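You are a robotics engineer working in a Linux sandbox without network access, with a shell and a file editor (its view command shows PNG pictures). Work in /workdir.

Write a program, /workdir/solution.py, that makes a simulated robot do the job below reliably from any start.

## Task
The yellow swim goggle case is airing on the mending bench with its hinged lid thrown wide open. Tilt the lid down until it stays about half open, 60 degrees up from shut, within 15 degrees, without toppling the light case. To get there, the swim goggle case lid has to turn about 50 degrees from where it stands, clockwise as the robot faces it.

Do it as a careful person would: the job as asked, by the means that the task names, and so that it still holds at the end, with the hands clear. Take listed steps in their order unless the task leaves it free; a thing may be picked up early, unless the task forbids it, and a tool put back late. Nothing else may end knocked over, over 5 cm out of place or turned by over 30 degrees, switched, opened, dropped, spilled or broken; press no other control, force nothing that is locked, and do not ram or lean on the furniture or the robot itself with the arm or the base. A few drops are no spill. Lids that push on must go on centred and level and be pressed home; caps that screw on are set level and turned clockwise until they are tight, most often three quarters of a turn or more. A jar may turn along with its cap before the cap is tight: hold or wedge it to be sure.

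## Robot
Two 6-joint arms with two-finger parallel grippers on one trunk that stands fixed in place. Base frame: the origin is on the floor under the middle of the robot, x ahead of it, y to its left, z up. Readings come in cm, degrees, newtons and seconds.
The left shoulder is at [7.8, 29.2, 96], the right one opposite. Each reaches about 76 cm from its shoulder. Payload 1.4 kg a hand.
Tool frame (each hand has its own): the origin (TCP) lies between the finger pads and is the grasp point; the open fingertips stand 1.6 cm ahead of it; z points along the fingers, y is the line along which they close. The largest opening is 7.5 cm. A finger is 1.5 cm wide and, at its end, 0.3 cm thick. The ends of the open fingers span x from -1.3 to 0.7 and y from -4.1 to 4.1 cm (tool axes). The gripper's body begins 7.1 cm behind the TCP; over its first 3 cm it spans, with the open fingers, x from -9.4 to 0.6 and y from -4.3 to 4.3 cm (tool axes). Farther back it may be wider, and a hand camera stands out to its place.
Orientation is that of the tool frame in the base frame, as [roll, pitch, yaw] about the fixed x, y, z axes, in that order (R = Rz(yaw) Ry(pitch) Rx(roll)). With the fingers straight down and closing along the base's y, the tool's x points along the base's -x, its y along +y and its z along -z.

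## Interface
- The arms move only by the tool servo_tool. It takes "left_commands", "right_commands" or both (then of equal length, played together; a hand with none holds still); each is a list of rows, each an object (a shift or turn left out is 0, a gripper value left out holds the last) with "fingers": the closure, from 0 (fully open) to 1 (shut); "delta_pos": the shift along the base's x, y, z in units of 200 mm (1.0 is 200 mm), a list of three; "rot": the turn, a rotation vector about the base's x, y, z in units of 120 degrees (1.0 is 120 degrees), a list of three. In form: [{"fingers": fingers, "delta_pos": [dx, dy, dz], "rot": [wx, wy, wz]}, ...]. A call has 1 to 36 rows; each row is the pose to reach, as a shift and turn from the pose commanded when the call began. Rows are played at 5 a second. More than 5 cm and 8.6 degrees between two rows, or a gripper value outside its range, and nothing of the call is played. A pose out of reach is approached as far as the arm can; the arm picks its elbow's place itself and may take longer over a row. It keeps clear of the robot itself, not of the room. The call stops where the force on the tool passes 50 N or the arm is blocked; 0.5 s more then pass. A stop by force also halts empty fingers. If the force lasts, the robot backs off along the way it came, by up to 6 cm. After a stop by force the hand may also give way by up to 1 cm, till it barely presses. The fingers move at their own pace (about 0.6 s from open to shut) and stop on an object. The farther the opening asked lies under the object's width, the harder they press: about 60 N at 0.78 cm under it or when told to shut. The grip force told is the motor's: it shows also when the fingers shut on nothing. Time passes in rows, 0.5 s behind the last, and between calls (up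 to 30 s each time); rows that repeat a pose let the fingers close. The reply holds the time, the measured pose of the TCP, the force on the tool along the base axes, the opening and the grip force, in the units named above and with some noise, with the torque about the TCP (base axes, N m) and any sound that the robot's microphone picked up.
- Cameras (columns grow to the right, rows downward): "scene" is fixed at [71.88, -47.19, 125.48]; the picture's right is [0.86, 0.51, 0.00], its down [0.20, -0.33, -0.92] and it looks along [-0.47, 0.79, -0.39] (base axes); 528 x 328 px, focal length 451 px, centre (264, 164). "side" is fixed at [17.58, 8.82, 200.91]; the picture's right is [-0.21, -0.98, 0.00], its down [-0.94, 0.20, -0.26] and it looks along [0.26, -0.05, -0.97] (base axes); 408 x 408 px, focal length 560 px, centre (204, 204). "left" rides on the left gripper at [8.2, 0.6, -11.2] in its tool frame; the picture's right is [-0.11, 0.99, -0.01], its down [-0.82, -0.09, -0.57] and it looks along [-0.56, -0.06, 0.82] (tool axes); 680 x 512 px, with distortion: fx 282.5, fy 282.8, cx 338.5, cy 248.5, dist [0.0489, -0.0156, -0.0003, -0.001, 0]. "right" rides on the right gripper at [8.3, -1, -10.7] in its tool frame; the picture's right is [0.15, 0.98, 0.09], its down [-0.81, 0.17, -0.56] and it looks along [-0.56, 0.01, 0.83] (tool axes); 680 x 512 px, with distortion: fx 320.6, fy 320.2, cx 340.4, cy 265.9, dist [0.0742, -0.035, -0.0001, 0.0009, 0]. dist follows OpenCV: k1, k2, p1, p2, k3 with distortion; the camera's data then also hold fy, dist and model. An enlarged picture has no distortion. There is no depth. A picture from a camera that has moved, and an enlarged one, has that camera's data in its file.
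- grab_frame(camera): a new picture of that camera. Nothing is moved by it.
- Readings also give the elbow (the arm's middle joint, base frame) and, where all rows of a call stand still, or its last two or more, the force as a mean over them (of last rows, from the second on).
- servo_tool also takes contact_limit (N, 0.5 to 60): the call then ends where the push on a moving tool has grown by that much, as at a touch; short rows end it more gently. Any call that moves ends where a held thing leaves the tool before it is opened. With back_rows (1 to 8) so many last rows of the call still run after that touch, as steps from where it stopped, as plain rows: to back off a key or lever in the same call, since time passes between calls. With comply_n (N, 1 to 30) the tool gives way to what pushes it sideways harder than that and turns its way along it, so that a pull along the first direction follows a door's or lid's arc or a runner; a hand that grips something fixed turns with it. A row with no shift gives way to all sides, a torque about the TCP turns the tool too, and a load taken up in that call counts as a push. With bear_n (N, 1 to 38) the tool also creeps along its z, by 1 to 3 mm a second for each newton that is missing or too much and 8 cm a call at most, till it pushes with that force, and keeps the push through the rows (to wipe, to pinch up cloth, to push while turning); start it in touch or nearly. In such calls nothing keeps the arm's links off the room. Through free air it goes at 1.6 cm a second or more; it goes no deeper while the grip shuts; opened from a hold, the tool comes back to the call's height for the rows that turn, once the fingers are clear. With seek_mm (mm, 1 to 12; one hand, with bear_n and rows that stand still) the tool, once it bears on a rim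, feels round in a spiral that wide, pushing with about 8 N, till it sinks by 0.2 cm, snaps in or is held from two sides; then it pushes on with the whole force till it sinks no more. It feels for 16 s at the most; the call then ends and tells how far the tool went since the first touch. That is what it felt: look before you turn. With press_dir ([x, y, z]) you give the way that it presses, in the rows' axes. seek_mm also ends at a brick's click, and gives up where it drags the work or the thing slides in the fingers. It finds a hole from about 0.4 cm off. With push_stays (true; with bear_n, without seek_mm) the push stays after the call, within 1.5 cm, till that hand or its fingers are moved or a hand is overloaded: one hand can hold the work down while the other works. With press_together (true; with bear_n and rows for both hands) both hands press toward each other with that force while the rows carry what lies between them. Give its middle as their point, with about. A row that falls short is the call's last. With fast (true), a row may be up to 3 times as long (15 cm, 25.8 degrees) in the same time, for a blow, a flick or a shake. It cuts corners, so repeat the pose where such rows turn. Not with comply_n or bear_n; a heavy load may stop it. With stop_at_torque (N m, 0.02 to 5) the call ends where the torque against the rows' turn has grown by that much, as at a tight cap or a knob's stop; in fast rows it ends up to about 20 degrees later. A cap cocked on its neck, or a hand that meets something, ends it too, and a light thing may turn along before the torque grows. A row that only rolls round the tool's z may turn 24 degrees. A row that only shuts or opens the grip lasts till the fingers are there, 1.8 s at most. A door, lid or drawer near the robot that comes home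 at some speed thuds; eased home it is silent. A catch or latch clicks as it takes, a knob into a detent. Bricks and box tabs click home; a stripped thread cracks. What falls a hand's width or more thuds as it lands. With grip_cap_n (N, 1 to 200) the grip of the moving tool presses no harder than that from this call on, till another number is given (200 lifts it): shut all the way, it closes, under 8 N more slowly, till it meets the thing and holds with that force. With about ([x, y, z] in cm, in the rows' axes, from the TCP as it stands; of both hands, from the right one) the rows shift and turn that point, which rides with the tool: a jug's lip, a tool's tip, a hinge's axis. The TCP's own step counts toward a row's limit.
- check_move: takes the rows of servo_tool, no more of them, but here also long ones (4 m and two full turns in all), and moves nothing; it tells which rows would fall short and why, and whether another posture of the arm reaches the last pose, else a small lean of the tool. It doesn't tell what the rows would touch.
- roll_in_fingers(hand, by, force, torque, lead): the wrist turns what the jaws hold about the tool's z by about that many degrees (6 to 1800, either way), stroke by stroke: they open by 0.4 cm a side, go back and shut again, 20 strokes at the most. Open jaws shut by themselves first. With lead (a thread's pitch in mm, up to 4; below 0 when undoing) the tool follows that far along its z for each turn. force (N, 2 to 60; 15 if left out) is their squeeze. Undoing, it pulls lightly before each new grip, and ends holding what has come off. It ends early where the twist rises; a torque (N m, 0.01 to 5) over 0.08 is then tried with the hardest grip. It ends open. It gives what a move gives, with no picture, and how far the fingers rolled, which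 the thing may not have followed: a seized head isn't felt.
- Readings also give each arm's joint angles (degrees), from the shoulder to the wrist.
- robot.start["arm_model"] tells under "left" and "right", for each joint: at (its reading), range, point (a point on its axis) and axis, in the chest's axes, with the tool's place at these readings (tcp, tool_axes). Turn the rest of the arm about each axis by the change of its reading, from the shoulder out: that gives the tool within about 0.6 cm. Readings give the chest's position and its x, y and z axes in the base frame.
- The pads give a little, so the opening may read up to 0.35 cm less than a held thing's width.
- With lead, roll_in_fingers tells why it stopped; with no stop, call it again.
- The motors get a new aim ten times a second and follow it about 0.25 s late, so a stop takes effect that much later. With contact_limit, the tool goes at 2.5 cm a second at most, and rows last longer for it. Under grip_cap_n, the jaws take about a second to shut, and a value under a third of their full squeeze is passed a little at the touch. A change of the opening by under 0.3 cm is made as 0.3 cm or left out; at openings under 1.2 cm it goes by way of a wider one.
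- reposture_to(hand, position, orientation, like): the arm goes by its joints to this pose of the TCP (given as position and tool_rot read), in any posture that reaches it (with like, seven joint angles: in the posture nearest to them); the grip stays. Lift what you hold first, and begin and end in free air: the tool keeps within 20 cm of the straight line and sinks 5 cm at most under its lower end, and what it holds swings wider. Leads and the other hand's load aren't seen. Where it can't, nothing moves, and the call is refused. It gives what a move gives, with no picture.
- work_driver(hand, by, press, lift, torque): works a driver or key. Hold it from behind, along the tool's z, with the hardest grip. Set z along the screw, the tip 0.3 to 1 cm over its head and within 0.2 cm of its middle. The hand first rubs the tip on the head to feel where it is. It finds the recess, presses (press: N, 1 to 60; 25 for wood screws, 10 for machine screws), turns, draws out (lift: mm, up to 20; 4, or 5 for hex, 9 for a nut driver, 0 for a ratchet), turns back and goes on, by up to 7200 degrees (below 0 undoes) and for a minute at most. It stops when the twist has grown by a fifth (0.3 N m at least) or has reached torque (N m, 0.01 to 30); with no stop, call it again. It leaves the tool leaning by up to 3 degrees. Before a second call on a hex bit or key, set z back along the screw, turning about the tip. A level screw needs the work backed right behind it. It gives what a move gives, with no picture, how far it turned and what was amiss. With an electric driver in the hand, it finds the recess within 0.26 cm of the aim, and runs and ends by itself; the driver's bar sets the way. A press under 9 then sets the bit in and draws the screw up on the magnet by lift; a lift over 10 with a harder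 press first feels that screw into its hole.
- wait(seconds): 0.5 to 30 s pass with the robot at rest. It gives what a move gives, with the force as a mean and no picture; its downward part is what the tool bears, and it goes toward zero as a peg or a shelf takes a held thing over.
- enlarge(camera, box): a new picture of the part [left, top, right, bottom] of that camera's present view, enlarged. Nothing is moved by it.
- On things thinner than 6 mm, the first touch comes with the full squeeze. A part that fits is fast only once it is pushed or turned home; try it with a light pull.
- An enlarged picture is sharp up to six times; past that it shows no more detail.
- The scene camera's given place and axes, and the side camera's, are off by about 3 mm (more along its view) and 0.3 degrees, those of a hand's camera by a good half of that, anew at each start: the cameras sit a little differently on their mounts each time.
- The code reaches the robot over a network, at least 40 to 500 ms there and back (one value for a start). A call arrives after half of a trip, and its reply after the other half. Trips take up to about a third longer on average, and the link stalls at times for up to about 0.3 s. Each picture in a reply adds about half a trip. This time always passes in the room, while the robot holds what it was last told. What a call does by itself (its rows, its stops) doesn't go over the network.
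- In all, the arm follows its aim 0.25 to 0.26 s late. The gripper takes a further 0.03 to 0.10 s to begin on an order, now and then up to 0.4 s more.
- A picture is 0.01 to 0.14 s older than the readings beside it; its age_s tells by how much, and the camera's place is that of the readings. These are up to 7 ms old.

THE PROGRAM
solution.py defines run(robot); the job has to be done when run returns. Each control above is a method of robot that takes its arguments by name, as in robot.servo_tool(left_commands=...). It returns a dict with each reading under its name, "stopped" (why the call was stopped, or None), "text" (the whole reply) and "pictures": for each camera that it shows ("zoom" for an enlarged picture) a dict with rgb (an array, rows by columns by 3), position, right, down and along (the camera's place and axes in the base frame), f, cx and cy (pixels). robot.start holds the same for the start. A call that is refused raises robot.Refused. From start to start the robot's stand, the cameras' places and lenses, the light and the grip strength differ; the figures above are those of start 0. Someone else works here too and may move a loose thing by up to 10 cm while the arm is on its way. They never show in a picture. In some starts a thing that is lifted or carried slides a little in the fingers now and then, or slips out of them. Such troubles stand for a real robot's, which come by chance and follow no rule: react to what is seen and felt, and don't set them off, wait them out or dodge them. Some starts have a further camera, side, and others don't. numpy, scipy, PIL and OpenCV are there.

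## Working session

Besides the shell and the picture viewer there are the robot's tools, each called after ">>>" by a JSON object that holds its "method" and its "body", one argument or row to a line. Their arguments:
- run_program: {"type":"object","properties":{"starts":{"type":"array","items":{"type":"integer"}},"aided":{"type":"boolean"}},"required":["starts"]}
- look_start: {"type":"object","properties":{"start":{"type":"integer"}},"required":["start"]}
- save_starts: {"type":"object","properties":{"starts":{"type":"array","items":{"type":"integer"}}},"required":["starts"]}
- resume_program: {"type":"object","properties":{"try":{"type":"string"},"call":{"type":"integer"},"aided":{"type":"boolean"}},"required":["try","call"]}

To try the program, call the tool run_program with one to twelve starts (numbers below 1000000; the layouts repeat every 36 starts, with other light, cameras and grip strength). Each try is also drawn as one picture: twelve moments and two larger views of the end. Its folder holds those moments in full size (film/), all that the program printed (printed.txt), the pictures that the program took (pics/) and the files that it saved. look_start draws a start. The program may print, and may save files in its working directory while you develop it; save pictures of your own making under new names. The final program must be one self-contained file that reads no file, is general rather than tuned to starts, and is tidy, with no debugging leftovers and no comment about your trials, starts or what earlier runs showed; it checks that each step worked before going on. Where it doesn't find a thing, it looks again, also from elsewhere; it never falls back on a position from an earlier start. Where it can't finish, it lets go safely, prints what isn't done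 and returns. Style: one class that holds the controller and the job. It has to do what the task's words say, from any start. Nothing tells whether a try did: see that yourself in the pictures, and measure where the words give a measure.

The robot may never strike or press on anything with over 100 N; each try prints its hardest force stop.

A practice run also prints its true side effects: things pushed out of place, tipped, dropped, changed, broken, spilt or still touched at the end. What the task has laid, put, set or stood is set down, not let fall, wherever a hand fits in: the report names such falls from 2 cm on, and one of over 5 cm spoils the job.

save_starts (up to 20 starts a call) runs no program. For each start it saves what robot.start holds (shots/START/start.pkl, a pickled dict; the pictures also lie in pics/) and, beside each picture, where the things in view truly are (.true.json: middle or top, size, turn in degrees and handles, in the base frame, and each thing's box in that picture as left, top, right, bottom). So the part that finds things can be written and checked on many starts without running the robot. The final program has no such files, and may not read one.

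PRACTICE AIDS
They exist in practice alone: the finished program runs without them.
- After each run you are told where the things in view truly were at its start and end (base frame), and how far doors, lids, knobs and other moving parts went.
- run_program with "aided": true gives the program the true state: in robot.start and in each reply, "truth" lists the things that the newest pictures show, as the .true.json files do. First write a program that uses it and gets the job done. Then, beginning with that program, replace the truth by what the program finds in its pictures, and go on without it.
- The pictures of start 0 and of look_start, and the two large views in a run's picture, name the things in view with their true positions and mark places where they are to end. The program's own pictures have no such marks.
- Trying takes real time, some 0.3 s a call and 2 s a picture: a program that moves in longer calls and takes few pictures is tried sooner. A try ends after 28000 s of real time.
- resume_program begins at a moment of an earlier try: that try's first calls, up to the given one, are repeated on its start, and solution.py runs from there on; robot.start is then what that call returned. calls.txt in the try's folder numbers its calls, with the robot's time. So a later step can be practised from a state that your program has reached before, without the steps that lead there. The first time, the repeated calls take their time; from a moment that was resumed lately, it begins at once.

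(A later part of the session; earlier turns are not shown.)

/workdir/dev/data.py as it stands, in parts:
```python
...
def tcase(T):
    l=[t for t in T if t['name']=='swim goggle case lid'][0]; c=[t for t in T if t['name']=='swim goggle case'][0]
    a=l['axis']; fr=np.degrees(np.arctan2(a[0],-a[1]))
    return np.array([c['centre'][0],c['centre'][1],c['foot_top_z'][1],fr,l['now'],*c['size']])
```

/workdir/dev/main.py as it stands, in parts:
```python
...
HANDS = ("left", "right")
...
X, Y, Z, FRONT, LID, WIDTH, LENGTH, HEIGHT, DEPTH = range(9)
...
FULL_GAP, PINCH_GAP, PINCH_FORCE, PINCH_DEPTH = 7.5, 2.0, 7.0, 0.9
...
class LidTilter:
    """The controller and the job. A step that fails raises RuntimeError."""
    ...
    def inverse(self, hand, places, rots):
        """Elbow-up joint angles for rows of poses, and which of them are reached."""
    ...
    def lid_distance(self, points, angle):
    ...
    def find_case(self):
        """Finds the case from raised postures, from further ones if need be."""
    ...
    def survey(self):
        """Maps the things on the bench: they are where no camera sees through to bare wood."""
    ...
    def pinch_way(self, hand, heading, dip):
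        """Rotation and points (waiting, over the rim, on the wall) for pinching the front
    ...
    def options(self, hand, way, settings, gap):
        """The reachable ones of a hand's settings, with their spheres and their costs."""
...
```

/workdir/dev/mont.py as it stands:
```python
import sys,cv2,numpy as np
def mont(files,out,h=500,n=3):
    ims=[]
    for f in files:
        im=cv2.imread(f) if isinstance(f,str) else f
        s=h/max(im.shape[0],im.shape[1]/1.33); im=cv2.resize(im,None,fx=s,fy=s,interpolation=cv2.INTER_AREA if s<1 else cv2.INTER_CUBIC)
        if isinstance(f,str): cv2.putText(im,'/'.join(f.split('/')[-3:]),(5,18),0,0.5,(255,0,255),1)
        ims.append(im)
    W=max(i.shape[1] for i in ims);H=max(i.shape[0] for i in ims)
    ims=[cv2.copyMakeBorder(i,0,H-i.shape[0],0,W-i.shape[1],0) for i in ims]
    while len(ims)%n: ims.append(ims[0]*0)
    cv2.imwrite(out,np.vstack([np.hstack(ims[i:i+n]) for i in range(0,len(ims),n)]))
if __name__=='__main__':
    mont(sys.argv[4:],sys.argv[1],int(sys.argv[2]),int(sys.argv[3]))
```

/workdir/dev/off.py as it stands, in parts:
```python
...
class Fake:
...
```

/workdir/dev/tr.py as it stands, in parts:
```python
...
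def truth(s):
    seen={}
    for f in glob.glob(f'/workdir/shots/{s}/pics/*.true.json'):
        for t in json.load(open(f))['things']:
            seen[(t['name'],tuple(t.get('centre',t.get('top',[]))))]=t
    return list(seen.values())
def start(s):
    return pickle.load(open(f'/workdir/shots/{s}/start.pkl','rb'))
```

```bash
cd /workdir && cat dev/debug.py && cat dev/off.py && cat dev/data.py dev/tr.py dev/lst.py && ls runs shots
```

```text
import pickle, time
np.set_printoptions(precision=2, suppress=True, linewidth=200)
class Dbg(LidTilter):
    n=0
    def log(self,*a):
        print(*a,file=open('log.txt','a'))
    def tru(self):
        T=self.state.get('truth') or []
        l=[t for t in T if t['name']=='swim goggle case lid']; c=[t for t in T if t['name']=='swim goggle case']
        s=''
        if l: a=l[0]['axis']; s+=f"TRUE lid {l[0]['now']} front {np.degrees(np.arctan2(a[0],-a[1])):.0f} "
        if c: s+=f"{c[0]['centre'][:2]} {c[0]['foot_top_z']} tilt {c[0]['tilt']}"
        return s
    def play(self,tracks):
        try: super().play(tracks)
        finally:
            ex=[l for l in self.state['text'].split('\n') if not l.startswith(('left_','right_','chest','t:')) and 'allow a turn' not in l and 'grip' not in l]
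            for h in tracks: self.log('  move',self.state['t'],h,len(tracks[h][0]),self.pose(h)[0],'miss',self.pose(h)[0]-tracks[h][0][-1],'F',self.state[h+'_ft_force'],'w',self.state[h+'_gripper_width'],ex or '',self.tru())
    def adopt(self,fits):
        ok=super().adopt(fits); b=max(fits,key=lambda f:f.agreement); self.n+=1
        self.log('FIT',self.n,ok,round(b.agreement,2),b.case,{v.name:(len(v.miss),round(float(np.mean(np.exp(-(v.miss/.15)**2))),2)) for v in b.views},self.tru())
        self.log('      bias',[np.r_[v.bias[:3],np.degrees(v.bias[3:])].round(1) for v in b.views if v.name in HANDS])
        ims=[]
        for v in b.views:
            im=v.rgb[...,::-1].copy()
            for part in self.case_parts(b.case): cv2.polylines(im,[np.round(cv2.convexHull((self.project(v,part)[0]-.5).astype(np.float32))*16).astype(np.int32)],True,(255,0,0),1,cv2.LINE_AA,4)
            for q in v.edge: cv2.circle(im,(int(q[0]),int(q[1])),1,(0,0,255),-1)
            ims.append(cv2.resize(im,(round(im.shape[1]*330/im.shape[0]),330),interpolation=cv2.INTER_AREA))
        cv2.imwrite(f'fit{self.n:02d}.jpg',np.hstack(ims))
        return ok
    def survey(self):
        super().survey()
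        d={k:v for k,v in vars(self).items() if k not in('robot',)}
        pickle.dump(d,open(f'survey{self.n:02d}.pkl','wb'))
    def plan(self):
        t=time.process_time(); hold,push=super().plan()
        self.log('PLAN',[(o.hand,o.setting,round(float(o.cost),2),o.posture.round()) for o in (hold,push) if o],round(time.process_time()-t,1))
        return hold,push
    def guarded(self,step):
        def f():
            try: step()
            except Exception as e: self.log('TROUBLE',repr(e)); raise
        return super().guarded(f)
def run(robot):
    d=Dbg(robot)
    if NOSIDE: d.cameras.pop('side',None)
    d.run()
NOSIDE=False
import sys,time
from main import *
from data import *
from mont import mont
np.set_printoptions(precision=2, suppress=True, linewidth=200)
class Fake:
    Refused=KeyError
    def __init__(s,n): s.start=start(n); s.d=look(n)
    def servo_tool(s,**k): return s.d['state']
    def grab_frame(s,camera): return {'pictures':{camera:s.d['full'][camera]}}
    def enlarge(s,camera,box): return {'pictures':{'zoom':s.d[s.mode][camera]}}
def hmimg(j,T,label=''):
    origin,dist=j.free; h=(dist==0).sum(-1)
    im=np.zeros((75,111),np.uint8); im[:len(h)]=(h*8)[:75]
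    im=cv2.applyColorMap(cv2.resize(im,None,fx=4,fy=4,interpolation=0),cv2.COLORMAP_JET)
    for o in T:
        if o.get('size',[0,0,0])[2]>2:
            q=(int((o['centre'][1]+55.5)*4),int((o['centre'][0]-14.5)*4)); cv2.circle(im,q,int(o['size'][0]*2),(255,255,255),1); cv2.putText(im,str(round(o['size'][2])),(q[0]+12,q[1]),0,.4,(255,255,255))
    cv2.putText(im,label,(5,20),0,.6,(255,255,255))
    return im
def drawopt(im,o,col):
    for c,r in zip(o.spheres[0][-1],o.spheres[1]): cv2.circle(im,(int((c[1]+55.5)*4),int((c[0]-14.5)*4)),int(r*4),col,1)
if __name__=='__main__':
  ims=[]
  for s in S:
    r=Fake(s); j=LidTilter(r)
    if len(sys.argv)>1: j.cameras.pop('side')
    r.mode='zoom'; t0=time.time(); j.find_case(); t=tcase(r.d['truth']); b=j.bias; j.bias={k:0*v for k,v in b.items()}; C=j.candidates(); j.bias=b
    print(s,j.case[:5]-t[:5],j.case[5:],round(j.foot()[2]-(t[2]-t[7]),2),[((p-t[:3]).round(),len(a)) for p,a in C],round(time.time()-t0,1))
    r.mode='wide'; j.survey(); im=hmimg(j,r.d['truth'],str(s)); ims.append(im)
    try:
        t0=time.time(); hold,push=j.plan()
        print('    ',round(t[3]),[(o.hand,o.setting,round(float(o.cost),2)) for o in (hold,push) if o],round(time.time()-t0,1))
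        for o,col in ((hold,(0,255,0)),(push,(255,0,255))):
            if o: drawopt(im,o,col); j.route(o.hand,o.posture)
    except RuntimeError as e: print('    ',e)
  mont(ims,'m.jpg',340,4)
import pickle,numpy as np
from tr import truth,start
S=[0, 1, 3, 4, 6, 7, 8, 10, 11, 12, 15, 19]
def look(s):
    d=pickle.load(open(f'/workdir/runs/005_start{s}/look.pkl','rb')); d['truth']+=truth(s); return d
def tcase(T):
    l=[t for t in T if t['name']=='swim goggle case lid'][0]; c=[t for t in T if t['name']=='swim goggle case'][0]
    a=l['axis']; fr=np.degrees(np.arctan2(a[0],-a[1]))
    return np.array([c['centre'][0],c['centre'][1],c['foot_top_z'][1],fr,l['now'],*c['size']])
import json,glob,pickle
def truth(s):
    seen={}
    for f in glob.glob(f'/workdir/shots/{s}/pics/*.true.json'):
        for t in json.load(open(f))['things']:
            seen[(t['name'],tuple(t.get('centre',t.get('top',[]))))]=t
    return list(seen.values())
def start(s):
    return pickle.load(open(f'/workdir/shots/{s}/start.pkl','rb'))
from tr import *
import numpy as np, sys
for s in range(int(sys.argv[1]),int(sys.argv[2])):
    T=truth(s); d=start(s)
    l=[t for t in T if t['name']=='swim goggle case lid']; c=[t for t in T if t['name']=='swim goggle case']
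    print(s,list(d['pictures']),d['left_position'],d['right_position'],d['left_tool_rot'],d['right_tool_rot'],d['chest position'][2])
    if not l: print('   no lid',[t['name'] for t in T]); continue
    l=l[0]; c=c[0] if c else {}
    a=l['axis']
    print('    ',c.get('centre'),c.get('size'),'front',round(np.degrees(np.arctan2(a[0],-a[1]))),c.get('tilt'),c.get('foot_top_z'),l['pivot'],l['handles'],l['now'],l['shut_open'])
    print('     ',[(t['name'],round(float(np.hypot(*(np.array(t['centre'])-l['pivot'])[:2])),1),t.get('size',[0,0,0])[2]) for t in T if 'goggle case' not in t['name']])
runs:
002_start0
003_start0
003_start13
003_start2
003_start9
004_start15
004_start8
005_start0
005_start1
005_start10
005_start11
005_start12
005_start15
005_start19
005_start3
005_start4
005_start6
005_start7
005_start8
006_start13

shots:
0
1
10
11
12
13
14
15
16
17
18
19
2
3
4
5
6
7
8
9
```

```bash
cd /workdir && sed -n 308,518p dev/main.py
```

```text
    def close_up(self, name, point, radius):
        """An enlarged view round a point, or None if the camera does not see it."""
        view = self.make_view(name, self.cameras[name])
        if name in HANDS:
            place, rot = self.read_pose(name)
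            view.eye, view.axes = place + rot @ self.arms[name].eye, self.arms[name].eye_axes @ rot.T
        pixel, depth = self.project(view, point)
        half = radius * view.f / max(depth, 1)
        low, high = np.maximum(pixel - half, 0), np.minimum(pixel + half, view.size)
        if depth < 3 or (high - low).min() < max(0.7 * min(half, view.size.min()), 16):
            return None
        reply = self.robot.enlarge(camera=name, box=[int(v) for v in (*low, *high)])
        return self.make_view(name, reply["pictures"]["zoom"])

    @staticmethod
    def yellow(rgb):
        """Mask of yellow plastic, cut halfway between its colour and that of the wood."""
        red, green, blue = cv2.GaussianBlur(rgb.astype(np.float32), (0, 0), 0.8).transpose(2, 0, 1)
        low = np.minimum(red, green)
        strength, hue = (low - blue) / (low + 8), (green - blue) / np.maximum(red - blue, 1)
        right_hue = (hue > 0.6) & (hue < 1.2) & (low > 25)
        core = right_hue & (strength > 0.58)
        if core.sum() < 10 or core.all():
            return core
        cut = (np.median(strength[core]) + np.clip(np.median(strength[~core]), 0.2, 0.4)) / 2
        return ndimage.binary_propagation(core, mask=right_hue & (strength > cut))

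    def trace(self, view, point, reach):
        """Stores the outline of the yellow near a point, less where a hand cuts it off."""
        labels, count = ndimage.label(ndimage.binary_fill_holes(self.yellow(view.rgb)))
        pixel, depth = self.project(view, point)
        per_cm = view.f / depth
        rows, columns = np.indices(labels.shape)
        near = np.hypot(columns - pixel[0], rows - pixel[1]) < reach * per_cm
        area = np.bincount(labels[near & (labels > 0)], minlength=count + 1) / per_cm ** 2
        mask = (area > 1.0)[labels]
        contours, _ = cv2.findContours(mask.astype(np.uint8), cv2.RETR_EXTERNAL, cv2.CHAIN_APPROX_NONE)
        if not contours:
            return False
        smooth = cv2.blur(view.rgb, (3, 3)).astype(float)
        dark = (smooth.max(2) < 125) & (smooth[..., 2] > 0.7 * smooth[..., 0]) | (smooth.max(2) < 55)
        hidden = ndimage.binary_dilation(ndimage.binary_opening(dark & ~mask, iterations=3),
                                         iterations=6, border_value=1)
        edge = np.vstack(contours)[:, 0]
        edge = edge[~hidden[edge[:, 1], edge[:, 0]]][::max(1, round(0.12 * per_cm))]
        view.edge = edge + 0.5
        return len(edge) > 60

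    # ---------------------------------------------------------- finding the case

    def match(self, view, parts):
        """For each outline point: its distance outside the model's outline, the two model
        points that span the nearest edge, its share along that edge, and the edge's normal."""
        pixels, depth = self.project(view, np.vstack(parts))
        flat, edge = (pixels - view.centre) / view.f, (view.edge - view.centre) / view.f
        found, first = [], 0
        for part in parts:
            hull = cv2.convexHull(pixels[first:first + len(part)].astype(np.float32), returnPoints=False)
            a, b = first + hull[:, 0], first + np.roll(hull[:, 0], -1)
            normal = unit((flat[b] - flat[a])[:, ::-1] * [1, -1] + 1e-12)
            lines = np.c_[normal, -(normal * flat[a]).sum(1)]
            outside = edge @ normal.T + lines[:, 2]
            nearest = outside.argmax(1)
            found.append((outside.max(1), a[nearest], b[nearest], lines[nearest]))
            first += len(part)
        best = np.argmin([entry[0] for entry in found], 0), np.arange(len(edge))
        outside, a, b, lines = (np.array(column)[best] for column in zip(*found))
        span = flat[b] - flat[a]
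        share = np.clip(((edge - flat[a]) * span).sum(1) / ((span ** 2).sum(1) + 1e-18), 0, 1)
        distance = outside * depth[a] / np.linalg.norm(lines, axis=1) + SHEEN
        return distance, a, b, share, unit(lines) @ self.view_pose(view)[1]

    def centre_on(self, view, case):
        """Turns a hand's view so that the model falls on the outline."""
        pixels = self.project(view, np.vstack(self.case_parts(case)))[0].clip(0, view.size)
        seen, meant = (self.ray(view, (p.min(0) + p.max(0)) / 2) for p in (view.edge, pixels))
        view.bias[3:] += np.cross(seen, meant)

    def fit(self, views, guess, spread, loose, recentre=False):
        """Fits the case and the cameras' errors to the outlines. The cameras named in loose
        are not yet known at their present place."""
        views = [SimpleNamespace(**{**vars(view), "bias": view.bias.copy()}) for view in views]
        spreads = [spread]
        for view in views:
            shift, angle = (0.6, 3.0) if view.name in HANDS else (0.3, 0.25)
            spreads.append(np.repeat([shift, np.radians(angle)], 3) * (1 if view.name in loose else 0.3))
        stiffness = np.concatenate(spreads) ** -2.0
        prior = np.concatenate([guess] + [view.bias for view in views])
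        case, size = guess.copy(), len(guess)
        for view in views:
            if recentre and view.name in HANDS and view.name in loose:
                self.centre_on(view, case)
        for scale in np.maximum(1.5 * 0.75 ** np.arange(18), 0.06):
            parts = self.case_parts(case)
            points = np.vstack(parts)
            slopes = np.stack([np.vstack(self.case_parts(case + 1e-4 * e)) - points
                               for e in np.eye(size)], -1) / 1e-4
            matrix = np.diag(stiffness)
            pull = (prior - np.concatenate([case] + [view.bias for view in views])) * stiffness
            for k, view in enumerate(views):
                view.miss, a, b, share, normal = self.match(view, parts)
                lever = points[a] + share[:, None] * (points[b] - points[a]) - view.pivot - view.bias[:3]
                slope = slopes[a] + share[:, None, None] * (slopes[b] - slopes[a])
                jac = np.c_[-np.einsum("pi,pik->pk", normal, slope), normal, np.cross(lever, normal)]
                weight = 0.1 / (scale ** 2 + view.miss ** 2) / (1 + (view.miss / (6 * scale)) ** 2)
                index = np.r_[:size, size + 6 * k:size + 6 * k + 6]
                matrix[np.ix_(index, index)] += jac.T @ (jac * weight[:, None])
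                pull[index] -= jac.T @ (weight * view.miss)
            step = np.linalg.solve(matrix, pull)
            case += step[:size]
            case[WIDTH:] = np.clip(case[WIDTH:], *np.outer([0.6, 1.5], USUAL_SHAPE))
            for view, change in zip(views, step[size:].reshape(-1, 6)):
                view.bias += change
        agreement = np.mean(np.exp(-(np.concatenate([view.miss for view in views]) / 0.15) ** 2))
        return SimpleNamespace(case=case, views=views, agreement=agreement)

    def adopt(self, fits):
        """Takes over the best fit if it explains the outlines."""
        best = max(fits, key=lambda fit: fit.agreement)
        if best.agreement < 0.55:
            return False
        self.case = best.case
        self.bias.update({view.name: view.bias for view in best.views})
        return True

    def yellow_spots(self, view):
        """Directions and angular sizes of the largest yellow patches."""
        mask = cv2.morphologyEx(self.yellow(view.rgb).astype(np.uint8), cv2.MORPH_CLOSE, np.ones((5, 5)))
        boxes = sorted(cv2.connectedComponentsWithStats(mask)[2][1:], key=lambda box: -box[4])
        return [(self.ray(view, box[:2] + box[2:4] / 2), box[2:4].max() / view.f)
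                for box in boxes[:6] if box[4] > 40]

    def candidates(self):
        """Places where several cameras see yellow of the right size, the likeliest first.
        Each comes with the point at which each of these cameras sees it."""
        views = [self.frame(name) for name in self.cameras]
        spots = [(view.name, view.eye, *spot) for view in views for spot in self.yellow_spots(view)]
        found = []
        for pair in itertools.combinations(spots, 2):
            if pair[0][0] == pair[1][0] or abs(pair[0][2] @ pair[1][2]) > 0.98:
                continue
            across = [(np.eye(3) - np.outer(ray, ray)) * (0.1 if name in HANDS else 1)
                      for name, _, ray, _ in pair]
            point = np.linalg.solve(sum(across), sum(m @ spot[1] for m, spot in zip(across, pair)))
            if not (25 < point[0] < 95 and abs(point[1]) < 55 and 55 < point[2] < 125):
                continue
            votes, aims = {}, {}
            for name, eye, ray, size in spots:
                distance = np.linalg.norm(point - eye)
                aim = eye + distance * ray
                off = np.linalg.norm(aim - point) / (8 if name in HANDS else 4)
                vote = np.exp(-off ** 2 - (np.log(size * distance / 11) / 0.6) ** 2)
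                if vote > votes.get(name, 0.05):
                    votes[name], aims[name] = vote, aim
            if len(votes) > 1:
                found.append((sum(votes.values()), point, aims))
        distinct = []
        for _, point, aims in sorted(found, key=lambda entry: -entry[0]):
            if all(np.linalg.norm(point - other) > 8 for other, _ in distinct):
                distinct.append((point, aims))
        return distinct[:3]

    def find_case(self):
        """Finds the case from raised postures, from further ones if need be."""
        for posture in LOOK_POSTURES:
            self.swing({hand: [posture] for hand in HANDS})
            self.bias = {name: np.zeros(6) for name in self.cameras}
            for point, aims in self.candidates():
                views = [self.close_up(name, aim, 10) for name, aim in aims.items()]
                views = [view for view in views if view and self.trace(view, aims[view.name], 6)]
                spread = [8, 8, 8, 90, 40, 0.6, 0.06, 0.04, 0.03]
                guesses = [np.r_[point, front, lid, USUAL_SHAPE]
                           for front in range(-75, 76, 30) for lid in (105, 65)]
                if len(views) > 1 and self.adopt(
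                        [self.fit(views, guess, spread, self.cameras, True) for guess in guesses]):
                    return
        raise RuntimeError("the case was not found")

    def track(self, moved=(), lid=None):
        """Measures case, lid and hands anew; moved names hands that have come a long way,
        lid is the angle to expect."""
        middle = self.case[:3] + UP - self.case_frame(self.case)[1][:, 0]
        views = [self.close_up(name, middle, 12 if name in moved else 9.5) for name in self.cameras]
        views = [view for view in views if view and self.trace(view, middle, 7)]
        spread = [1.5, 1.5, 0.1, 15, 30, 0.02, 0.005, 0.005, 0.005]
        guesses = [self.case] if lid is None else [self.case, np.r_[self.case[:LID], lid, self.case[WIDTH:]]]
        if len(views) < 2 or not self.adopt([self.fit(views, guess, spread, moved, recentre)
                                             for guess in guesses for recentre in {False, bool(moved)}]):
            raise RuntimeError("the case is no longer where it was")

    # ------------------------------------------------------ other things near it

    def wood(self, view):
        """Mask of the bare bench top, by the colour that it has round the case."""
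        log = np.log(cv2.GaussianBlur(view.rgb.astype(np.float32), (0, 0), 1.0) + 6)
        tint = np.dstack([log[..., 0] - log[..., 1], log[..., 1] - log[..., 2], log[..., 1]])
        ring = np.mgrid[-10:8, -22:23, 0:1].reshape(3, -1).T
        values, inside = self.sample(view, tint, ring[np.linalg.norm(ring, axis=1) > 9] + self.foot())
        values = values[inside & (values > [0, 0.12, 4.5]).all(1) & (values < [0.4, 0.6, 6]).all(1)]
        if len(values) < 30:
            return None
        warmth = values @ [1, 1, 0.3]
        red, green, light = (tint - np.median(values[warmth >= np.percentile(warmth, 30)], 0)).transpose(2, 0, 1)
        colour = red + green + np.where(light < 0, 0.25, 0.7) * light
        mask = (abs(red - 0.45 * green) < 0.06) & (colour > -0.12) & (colour < 0.25)
        return ndimage.median_filter(mask & (light > -0.6) & (light < 0.25), 3)

    def known(self, view):
        """Mask of what the case and the arms cover."""
        mask = np.zeros(view.rgb.shape[:2], np.uint8)
```

```bash
cd /workdir/dev && python3 off.py
```

```text
0 [-0.06  0.27 -0.02  0.28  0.27] [4.94 1.79 0.77 0.52] -0.31 [(array([-1.,  2., -0.]), 4), (array([  7., -28.,  23.]), 2)] 1.1
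     -51 [('left', (0, 30, 0, 0.0), 0.07)] 2.0
1 [-0.12 -0.39 -0.05 -0.25  1.46] [5.72 1.79 0.75 0.51] -0.25 [(array([-1., -2.,  0.]), 4), (array([ -6., -10.,  -2.]), 3), (array([-19., -15.,  16.]), 2)] 1.0
     49 [('right', (-60, 30, 0, 1.0), 1.44)] 1.2
3 [ 0.54 -0.15 -0.46 -0.12  1.38] [6.02 1.78 0.75 0.51] -0.68 [(array([-2.,  1., -0.]), 4), (array([-4.,  3., 11.]), 3), (array([-15., -10.,  10.]), 2)] 1.0
     -37 [('left', (0, 30, 0, 0.0), 0.11)] 1.7
4 [-0.28  0.47  0.69 -0.3   0.37] [5.67 1.78 0.77 0.52] 0.45 [(array([-1., -1.,  0.]), 4), (array([-18., -14.,  21.]), 2)] 1.0
     34 [('right', (0, 30, 0, 0.0), 0.07)] 1.7
6 [-0.21  0.05  0.9  -0.25  1.59] [5.6  1.77 0.74 0.51] 0.78 [(array([-2., -2.,  1.]), 4), (array([-14., -27.,  10.]), 3), (array([-15., -16.,  17.]), 2)] 1.0
     38 [('right', (-15, 30, 0, 0.0), 0.13)] 1.6
7 [-0.05 -0.03  0.36  0.19  1.01] [5.6  1.76 0.75 0.51] 0.16 [(array([-1., -1.,  1.]), 4), (array([-12., -20.,  24.]), 2), (array([-20., -21.,  18.]), 2)] 1.0
     49 [('left', (45, 20, -50, 1.0), 0.88)] 1.6
8 [ 0.23  0.47 -0.23  0.14  1.48] [5.52 1.77 0.75 0.51] -0.49 [(array([-2.,  1., -1.]), 4), (array([-9., -4., 21.]), 2)] 1.0
     -22 [('left', (0, 30, 0, 0.0), 0.07)] 1.3
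10 [-0.11  0.24  0.65 -0.08  1.12] [5.74 1.8  0.77 0.52] 0.41 [(array([-1., -1., -0.]), 4), (array([-3.,  4.,  8.]), 4), (array([ 16., -54.,  15.]), 2)] 1.0
     31 [('right', (0, 30, 0, 0.0), 0.07)] 1.7
11 [-0.54  0.08  0.91 -0.77  0.88] [5.8  1.78 0.74 0.51] 0.79 [(array([-2., -1.,  1.]), 4), (array([ 1.,  7., -1.]), 3), (array([-14., -28.,  10.]), 2)] 1.0
     20 [('left', (15, 30, 0, 0.0), 0.14)] 1.3
12 [-0.27 -0.01  0.08 -0.33 -0.17] [4.85 1.77 0.75 0.51] -0.05 [(array([-1.,  1., -0.]), 4), (array([-5.,  8.,  9.]), 4), (array([-11.,   1.,  22.]), 2)] 1.0
     -39 [('left', (0, 30, 0, 0.0), 0.13)] 2.7
15 [-0.05 -0.02 -0.9   0.41  0.45] [4.98 1.79 0.75 0.52] -1.01 [(array([-1.,  1., -1.]), 4), (array([-15., -23.,  13.]), 2)] 1.0
     -42 [('left', (0, 30, 0, 0.0), 0.07)] 2.8
19 [ 0.29 -0.08 -0.31  0.08  0.66] [5.2  1.78 0.76 0.49] -0.54 [(array([-1., -0., -1.]), 4), (array([11.,  9., -6.]), 3), (array([ 5., 16., -1.]), 3)] 1.0
     0 [('right', (0, 30, 0, 0.0), 0.07)] 2.8
```

```bash
cd /workdir/dev && cat > off2.py <<'EOF'
from off import *
import pickle,os
def prep(s):
    r=Fake(s); j=LidTilter(r); r.mode='zoom'; j.find_case(); r.mode='wide'; j.survey(); return j
if __name__=='__main__':
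  for s in [0,8,19,1]:
    j=prep(s); print('START',s,j.case)
    for hand in HANDS:
        settings = list(itertools.product(range(20, 101, 16), (28, 34, 44, 60)))
        ops=j.options(hand,j.pinch_way,settings,PINCH_GAP)
        print(hand,len(ops))
        for o in ops:
            c,r=o.spheres
            rooms=[(j.lid_distance(c,a)-r) for a in (j.case[LID],75,57)]
            origin,dist=j.free
            room = ndimage.map_coordinates(dist, np.moveaxis(c - origin, -1, 0), order=1, mode="nearest")-r
            ab=c[...,2]-origin[2]-r
            print('  ',o.setting,round(o.cost,1),'lid',[(round(x.min(),1),np.unravel_index(x.argmin(),x.shape)[1].item(),round(x[-1].min(),1)) for x in rooms].__repr__().replace('np.float64',''),'obs',room.min().round(1),'bench',ab.min().round(1),ab[-1].argmin())
EOF
python3 off2.py | head -90
```

```text
START 0 [ 58.64   3.97  85.18 -50.8  110.27   4.94   1.79   0.77   0.52]
left 3
   (20, 28) 307.6 lid [((-2.1), 19, (-2.1)), ((-1.5), 18, (-1.5)), ((-1.6), 16, (-1.6))] obs -1.6 bench -0.7 23
   (20, 34) 204.8 lid [((-2.0), 19, (-2.0)), ((-1.5), 19, (-1.5)), ((-1.9), 16, (-1.9))] obs -1.5 bench 0.9 23
   (20, 44) 204.4 lid [((-0.8), 19, (-0.8)), ((-1.8), 19, (-1.8)), ((-2.1), 16, (-2.1))] obs -1.5 bench 2.4 0
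right 18
   (20, 28) 104.0 lid [((-2.1), 9, (-2.1)), ((-1.5), 8, (-1.5)), ((-1.6), 6, (-1.6))] obs 5.2 bench -1.0 23
   (20, 34) 101.1 lid [((-2.0), 9, (-2.0)), ((-1.5), 9, (-1.5)), ((-1.9), 6, (-1.9))] obs 5.2 bench 0.6 23
   (36, 28) 104.0 lid [((-0.9), 9, (-0.9)), ((-1.1), 8, (-1.1)), ((-1.2), 5, (-1.2))] obs 4.7 bench -1.0 23
   (36, 34) 101.1 lid [((-1.0), 9, (-1.0)), ((-1.0), 8, (-1.0)), ((-1.2), 6, (-1.2))] obs 4.7 bench 0.6 23
   (36, 44) 0.1 lid [((-0.4), 9, (-0.4)), ((-1.3), 9, (-1.3)), ((-1.2), 6, (-1.2))] obs 3.9 bench 2.4 0
   (52, 28) 104.2 lid [((0.3), 9, (0.3)), ((-0.5), 8, (-0.5)), ((-0.9), 5, (-0.9))] obs 3.9 bench -1.0 23
   (52, 34) 101.2 lid [((0.2), 9, (0.2)), ((-0.5), 8, (-0.5)), ((-0.9), 5, (-0.9))] obs 3.9 bench 0.6 23
   (52, 44) 0.4 lid [((0.4), 9, (0.4)), ((-0.5), 9, (-0.5)), ((-0.7), 6, (-0.7))] obs 3.0 bench 2.4 0
   (68, 28) 104.3 lid [((1.4), 8, (1.4)), ((0.1), 8, (0.1)), ((-0.7), 5, (-0.7))] obs 3.3 bench -1.0 23
   (68, 34) 101.5 lid [((1.4), 9, (1.4)), ((-0.1), 8, (-0.1)), ((-0.7), 5, (-0.7))] obs 3.0 bench 0.6 23
   (68, 44) 0.6 lid [((1.4), 9, (1.4)), ((-0.1), 8, (-0.1)), ((-0.5), 5, (-0.5))] obs 2.6 bench 2.4 0
   (68, 60) 1.9 lid [((2.0), 9, (2.0)), ((-0.3), 9, (-0.3)), ((-0.4), 9, (-0.4))] obs 1.3 bench 2.4 0
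   (84, 28) 104.7 lid [((2.2), 8, (2.2)), ((0.6), 8, (0.6)), ((-0.4), 5, (-0.4))] obs 2.4 bench -1.0 23
   (84, 34) 101.7 lid [((2.3), 8, (2.3)), ((0.4), 8, (0.4)), ((-0.5), 5, (-0.5))] obs 2.4 bench 0.6 23
   (84, 44) 1.0 lid [((2.4), 9, (2.4)), ((0.2), 8, (0.2)), ((-0.5), 5, (-0.5))] obs 1.8 bench 2.4 0
   (100, 28) 105.4 lid [((3.2), 1, (3.2)), ((1.3), 5, (1.3)), ((0.0), 5, (0.0))] obs 1.1 bench -1.0 23
   (100, 34) 102.8 lid [((3.1), 8, (3.1)), ((1.1), 5, (1.1)), ((-0.2), 5, (-0.2))] obs 0.8 bench 0.6 23
   (100, 44) 1.7 lid [((3.0), 8, (3.0)), ((0.7), 8, (0.7)), ((-0.4), 5, (-0.4))] obs 0.9 bench 2.4 0
START 8 [ 63.33   6.77 102.17 -22.08 111.48   5.52   1.77   0.75   0.51]
left 2
   (20, 28) 203.4 lid [((-2.1), 19, (-2.1)), ((-2.1), 18, (-2.1)), ((-1.7), 15, (-1.7))] obs -0.8 bench 0.1 23
   (20, 34) 203.3 lid [((-1.4), 19, (-1.4)), ((-1.9), 19, (-1.9)), ((-1.5), 15, (-1.5))] obs -0.7 bench 1.6 23
right 4
   (20, 28) 102.3 lid [((-2.1), 9, (-2.1)), ((-2.1), 8, (-2.1)), ((-1.7), 5, (-1.7))] obs 5.9 bench -0.0 23
   (36, 28) 101.9 lid [((-0.9), 9, (-0.9)), ((-1.5), 8, (-1.5)), ((-1.4), 5, (-1.4))] obs 5.3 bench -0.0 23
   (52, 28) 102.0 lid [((0.4), 9, (0.4)), ((-0.8), 8, (-0.8)), ((-1.1), 5, (-1.1))] obs 4.4 bench -0.0 23
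   (68, 28) 103.4 lid [((1.7), 9, (1.7)), ((-0.2), 8, (-0.2)), ((-0.6), 5, (-0.6))] obs 0.5 bench -0.0 23
START 19 [ 55.39  -3.68  84.29   0.08 103.26   5.2    1.78   0.76   0.49]
left 18
   (20, 28) 103.7 lid [((-2.1), 19, (-2.1)), ((-1.7), 18, (-1.7)), ((-1.7), 15, (-1.7))] obs 3.2 bench -0.7 23
   (20, 34) 1.0 lid [((-2.2), 19, (-2.2)), ((-1.6), 19, (-1.6)), ((-1.9), 16, (-1.9))] obs 3.2 bench 0.9 23
   (20, 44) 0.3 lid [((-1.1), 19, (-1.1)), ((-2.0), 19, (-2.0)), ((-2.1), 16, (-2.1))] obs 3.3 bench 2.5 0
   (20, 60) 0.2 lid [((0.4), 14, (0.5)), ((-1.4), 19, (-1.4)), ((-1.4), 19, (-1.4))] obs 3.5 bench 2.5 0
   (36, 28) 104.3 lid [((-0.9), 19, (-0.9)), ((-1.3), 18, (-1.3)), ((-1.3), 15, (-1.3))] obs 0.7 bench -0.7 23
   (36, 34) 1.8 lid [((-1.1), 19, (-1.1)), ((-1.2), 18, (-1.2)), ((-1.2), 15, (-1.2))] obs 0.7 bench 0.9 23
   (36, 44) 1.5 lid [((-0.7), 19, (-0.7)), ((-1.4), 19, (-1.4)), ((-1.0), 19, (-1.0))] obs 1.1 bench 2.5 0
   (36, 60) 0.5 lid [((0.8), 19, (0.8)), ((-1.1), 19, (-1.1)), ((-1.2), 19, (-1.2))] obs 2.7 bench 2.5 0
   (52, 28) 307.0 lid [((0.2), 18, (0.2)), ((-0.6), 18, (-0.6)), ((-1.0), 15, (-1.0))] obs -2.1 bench -0.7 23
   (52, 34) 203.4 lid [((0.1), 19, (0.1)), ((-0.7), 18, (-0.7)), ((-1.0), 15, (-1.0))] obs -0.8 bench 0.9 23
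   (52, 44) 202.4 lid [((0.2), 19, (0.2)), ((-0.6), 19, (-0.6)), ((-0.6), 18, (-0.6))] obs 0.1 bench 2.5 0
   (52, 60) 202.9 lid [((1.2), 19, (1.2)), ((-0.8), 19, (-0.8)), ((-0.9), 19, (-0.9))] obs -0.1 bench 2.5 0
   (68, 28) 309.1 lid [((1.1), 18, (1.1)), ((-0.0), 18, (-0.0)), ((-0.7), 15, (-0.7))] obs -3.5 bench -0.7 23
   (68, 34) 207.1 lid [((1.2), 19, (1.2)), ((-0.2), 18, (-0.2)), ((-0.7), 15, (-0.7))] obs -3.5 bench 0.9 23
   (68, 44) 204.6 lid [((1.2), 19, (1.2)), ((-0.3), 18, (-0.3)), ((-0.5), 15, (-0.5))] obs -1.8 bench 2.5 0
   (84, 28) 311.3 lid [((2.0), 18, (2.0)), ((0.6), 18, (0.6)), ((-0.4), 15, (-0.4))] obs -4.0 bench -0.7 23
   (84, 34) 206.9 lid [((2.0), 18, (2.0)), ((0.3), 18, (0.3)), ((-0.4), 15, (-0.4))] obs -2.9 bench 0.9 23
   (84, 44) 204.5 lid [((2.1), 18, (2.1)), ((0.1), 18, (0.1)), ((-0.4), 15, (-0.4))] obs -1.6 bench 2.5 0
right 19
   (20, 28) 103.6 lid [((-2.1), 9, (-2.1)), ((-1.7), 8, (-1.7)), ((-1.7), 5, (-1.7))] obs 8.0 bench -0.9 23
   (20, 34) 0.8 lid [((-2.2), 9, (-2.2)), ((-1.6), 9, (-1.6)), ((-1.9), 6, (-1.9))] obs 8.0 bench 0.8 23
   (20, 44) 0.0 lid [((-1.1), 9, (-1.1)), ((-2.0), 9, (-2.0)), ((-2.1), 6, (-2.1))] obs 6.9 bench 2.5 0
   (20, 60) 0.0 lid [((0.4), 4, (0.5)), ((-1.4), 9, (-1.4)), ((-1.4), 9, (-1.4))] obs 4.7 bench 2.5 0
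   (36, 28) 103.6 lid [((-0.9), 9, (-0.9)), ((-1.3), 8, (-1.3)), ((-1.3), 5, (-1.3))] obs 7.4 bench -0.9 23
   (36, 34) 0.8 lid [((-1.1), 9, (-1.1)), ((-1.2), 8, (-1.2)), ((-1.2), 5, (-1.2))] obs 7.0 bench 0.8 23
   (36, 44) 0.0 lid [((-0.7), 9, (-0.7)), ((-1.4), 9, (-1.4)), ((-1.0), 9, (-1.0))] obs 5.8 bench 2.5 0
   (36, 60) 0.1 lid [((0.8), 9, (0.8)), ((-1.1), 9, (-1.1)), ((-1.2), 9, (-1.2))] obs 4.1 bench 2.5 0
   (52, 28) 103.6 lid [((0.2), 8, (0.2)), ((-0.6), 8, (-0.6)), ((-1.0), 5, (-1.0))] obs 6.4 bench -0.9 23
   (52, 34) 0.8 lid [((0.1), 9, (0.1)), ((-0.7), 8, (-0.7)), ((-1.0), 5, (-1.0))] obs 5.9 bench 0.8 23
   (52, 44) 0.0 lid [((0.2), 9, (0.2)), ((-0.6), 9, (-0.6)), ((-0.6), 8, (-0.6))] obs 5.1 bench 2.5 0
   (52, 60) 0.0 lid [((1.2), 9, (1.2)), ((-0.8), 9, (-0.8)), ((-0.9), 9, (-0.9))] obs 4.3 bench 2.5 0
   (68, 28) 103.6 lid [((1.1), 8, (1.1)), ((-0.0), 8, (-0.0)), ((-0.7), 5, (-0.7))] obs 5.2 bench -0.9 23
   (68, 34) 0.8 lid [((1.2), 9, (1.2)), ((-0.2), 8, (-0.2)), ((-0.7), 5, (-0.7))] obs 5.0 bench 0.8 23
   (68, 44) 0.0 lid [((1.2), 9, (1.2)), ((-0.3), 8, (-0.3)), ((-0.5), 5, (-0.5))] obs 4.8 bench 2.5 0
   (68, 60) 0.1 lid [((1.7), 9, (1.7)), ((-0.3), 9, (-0.3)), ((-0.5), 9, (-0.5))] obs 4.4 bench 2.5 0
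   (84, 28) 103.8 lid [((2.0), 8, (2.0)), ((0.6), 8, (0.6)), ((-0.4), 5, (-0.4))] obs 3.9 bench -0.9 23
   (84, 34) 0.9 lid [((2.0), 8, (2.0)), ((0.3), 8, (0.3)), ((-0.4), 5, (-0.4))] obs 3.8 bench 0.8 23
   (84, 44) 0.2 lid [((2.1), 8, (2.1)), ((0.1), 8, (0.1)), ((-0.4), 5, (-0.4))] obs 3.8 bench 2.5 0
START 1 [ 66.38  -6.59  97.55  49.21 111.46   5.72   1.79   0.75   0.51]
left 5
   (52, 28) 103.4 lid [((0.5), 19, (0.5)), ((-0.9), 18, (-0.9)), ((-0.9), 15, (-0.9))] obs 3.2 bench -0.6 23
   (68, 28) 104.7 lid [((1.8), 19, (1.8)), ((-0.2), 18, (-0.2)), ((-0.5), 15, (-0.5))] obs 0.9 bench -0.6 23
   (68, 34) 203.3 lid [((1.8), 19, (1.8)), ((-0.3), 18, (-0.3)), ((-0.5), 18, (-0.5))] obs 0.3 bench 1.0 23
   (84, 28) 307.6 lid [((2.9), 18, (2.9)), ((0.6), 18, (0.6)), ((-0.1), 15, (-0.1))] obs -2.8 bench -0.6 23
   (100, 28) 309.0 lid [((3.9), 18, (3.9)), ((1.6), 18, (1.6)), ((0.4), 15, (0.4))] obs -2.6 bench -0.6 23
right 0
```

View /workdir/dev/m.jpg

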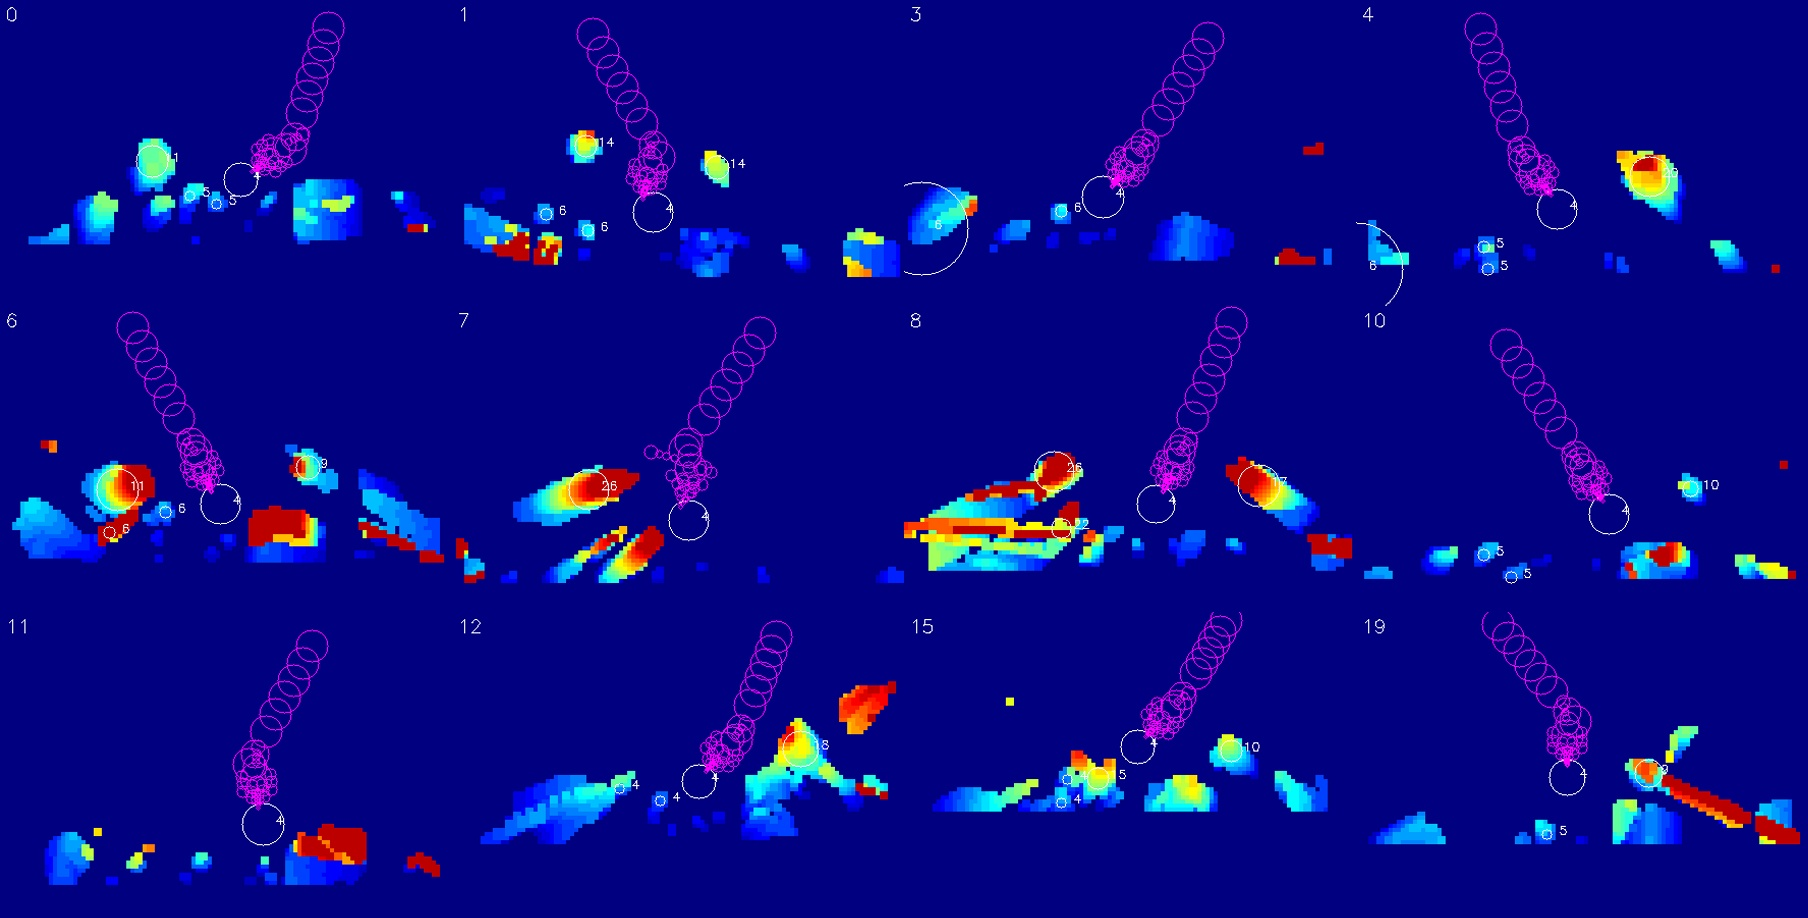

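```bash
cd /workdir/dev && cat > reach.py <<'EOF'
from off import *
class R0:
    Refused=KeyError
    def __init__(s,n): s.start=start(n)
for s in range(20):
    T=truth(s)
    try: t=tcase(T)
    except Exception as e: print(s,'no truth'); continue
    j=LidTilter(R0(s)); W=min(t[5],t[6]); j.case=np.r_[t[:5],W,1.79,0.715,0.51]
    out=[]
    for hand in HANDS:
        row=[]
        for h in (44,52,60,68,76,84,92):
            dips=np.arange(10,62,2)
            rots,pts=zip(*(j.pinch_way(hand,h,d) for d in dips))
            q,ok=j.inverse(hand,np.array(pts)[:,2],np.array(rots)); q2,ok2=j.inverse(hand,np.array(pts)[:,1],np.array(rots))
            ok&=ok2
            row.append(int(dips[ok].max()) if ok.any() else 0)
        out.append(row)
    print(s,t[:4].round(),round(W,1),out)
print(start(0)['arm_model']['left'])
EOF
python3 reach.py
```

```text
0 [ 59.   4.  85. -51.] 4.9 [[0, 0, 0, 0, 0, 0, 0], [58, 58, 60, 60, 60, 58, 58]]
1 [66. -6. 98. 49.] 5.7 [[28, 30, 32, 34, 34, 32, 30], [0, 0, 0, 0, 0, 0, 0]]
2 [56. -0. 92. 57.] 5.7 [[60, 60, 60, 60, 60, 60, 60], [0, 0, 0, 0, 0, 0, 0]]
3 no truth
4 [66. -6. 92. 34.] 5.7 [[38, 38, 38, 36, 34, 32, 28], [0, 0, 0, 0, 0, 0, 0]]
5 [ 59.  -3.  81. -57.] 5.0 [[0, 0, 0, 0, 0, 0, 0], [60, 60, 60, 60, 60, 60, 60]]
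6 [ 63.  -1. 100.  38.] 5.6 [[40, 42, 42, 42, 40, 38, 34], [0, 0, 0, 0, 0, 0, 0]]
7 [ 67.   3. 100.  49.] 5.6 [[36, 38, 38, 38, 36, 36, 32], [0, 0, 0, 0, 0, 0, 0]]
8 [ 63.   6. 102. -22.] 5.5 [[18, 10, 0, 0, 0, 0, 0], [32, 32, 32, 30, 26, 22, 16]]
9 [ 62.   3.  97. -10.] 5.4 [[36, 30, 24, 14, 0, 0, 0], [40, 40, 36, 32, 28, 20, 12]]
10 [66.  7. 92. 31.] 5.8 [[50, 50, 48, 46, 44, 40, 34], [0, 0, 0, 0, 0, 0, 0]]
11 [ 67.   9. 102.  20.] 5.9 [[38, 36, 32, 28, 24, 16, 0], [0, 0, 0, 0, 0, 0, 0]]
12 [ 56.   5.  80. -39.] 4.9 [[50, 32, 0, 0, 0, 0, 0], [60, 60, 60, 60, 60, 60, 60]]
13 [65. -1. 83. -6.] 5.1 [[40, 34, 28, 18, 0, 0, 0], [46, 44, 42, 36, 28, 16, 0]]
14 [ 70.   1.  92. -45.] 5.8 [[0, 0, 0, 0, 0, 0, 0], [34, 36, 36, 36, 36, 34, 30]]
15 [ 48.   2.  80. -42.] 5.0 [[60, 60, 60, 60, 0, 0, 0], [60, 60, 60, 60, 60, 60, 60]]
16 [51. -8. 81. 39.] 5.2 [[60, 60, 60, 60, 60, 60, 60], [60, 60, 60, 0, 0, 0, 0]]
17 [51. 10. 91.  9.] 5.6 [[60, 60, 60, 60, 60, 60, 60], [56, 54, 52, 48, 42, 34, 20]]
18 [ 62.  -4.  82. -22.] 5.1 [[36, 30, 16, 0, 0, 0, 0], [60, 60, 58, 56, 54, 52, 46]]
19 [55. -4. 85.  0.] 5.2 [[60, 60, 58, 56, 52, 46, 34], [60, 60, 60, 60, 60, 54, 42]]
{'at': [23.59, 3.29, 0.0, 92.96, 83.57, 89.57, 23.53], 'range': [[-148.0, 173.0], [-88.0, 118.0], [0.0, 0.0], [2.0, 175.0], [-88.0, 88.0], [2.0, 178.0], [-118.0, 118.0]], 'point': [[6.0, 30.0, -4.09], [7.83, 29.2, 0.0], [7.83, 29.2, 0.0], [9.22, 28.59, 26.36], [32.14, 18.58, 29.65], [35.78, 17.0, 22.27], [32.16, 18.55, 18.72]], 'axis': [[0.0, 0.0, -1.0], [0.4001, 0.9165, 0.0], [0.0, 0.0, 0.0], [0.4001, 0.9165, 0.0], [0.4001, 0.9165, 0.0], [0.9164, -0.4001, 0.0031], [0.0002, 0.0082, 1.0]], 'slides': [False, False, False, False, False, False, False], 'tcp': [27.76, 18.45, 5.63], 'tool_axes': [[-1.0, 0.0011, 0.0001], [0.0011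, 1.0, -0.0082], [-0.0002, -0.0082, -1.0]]}
```

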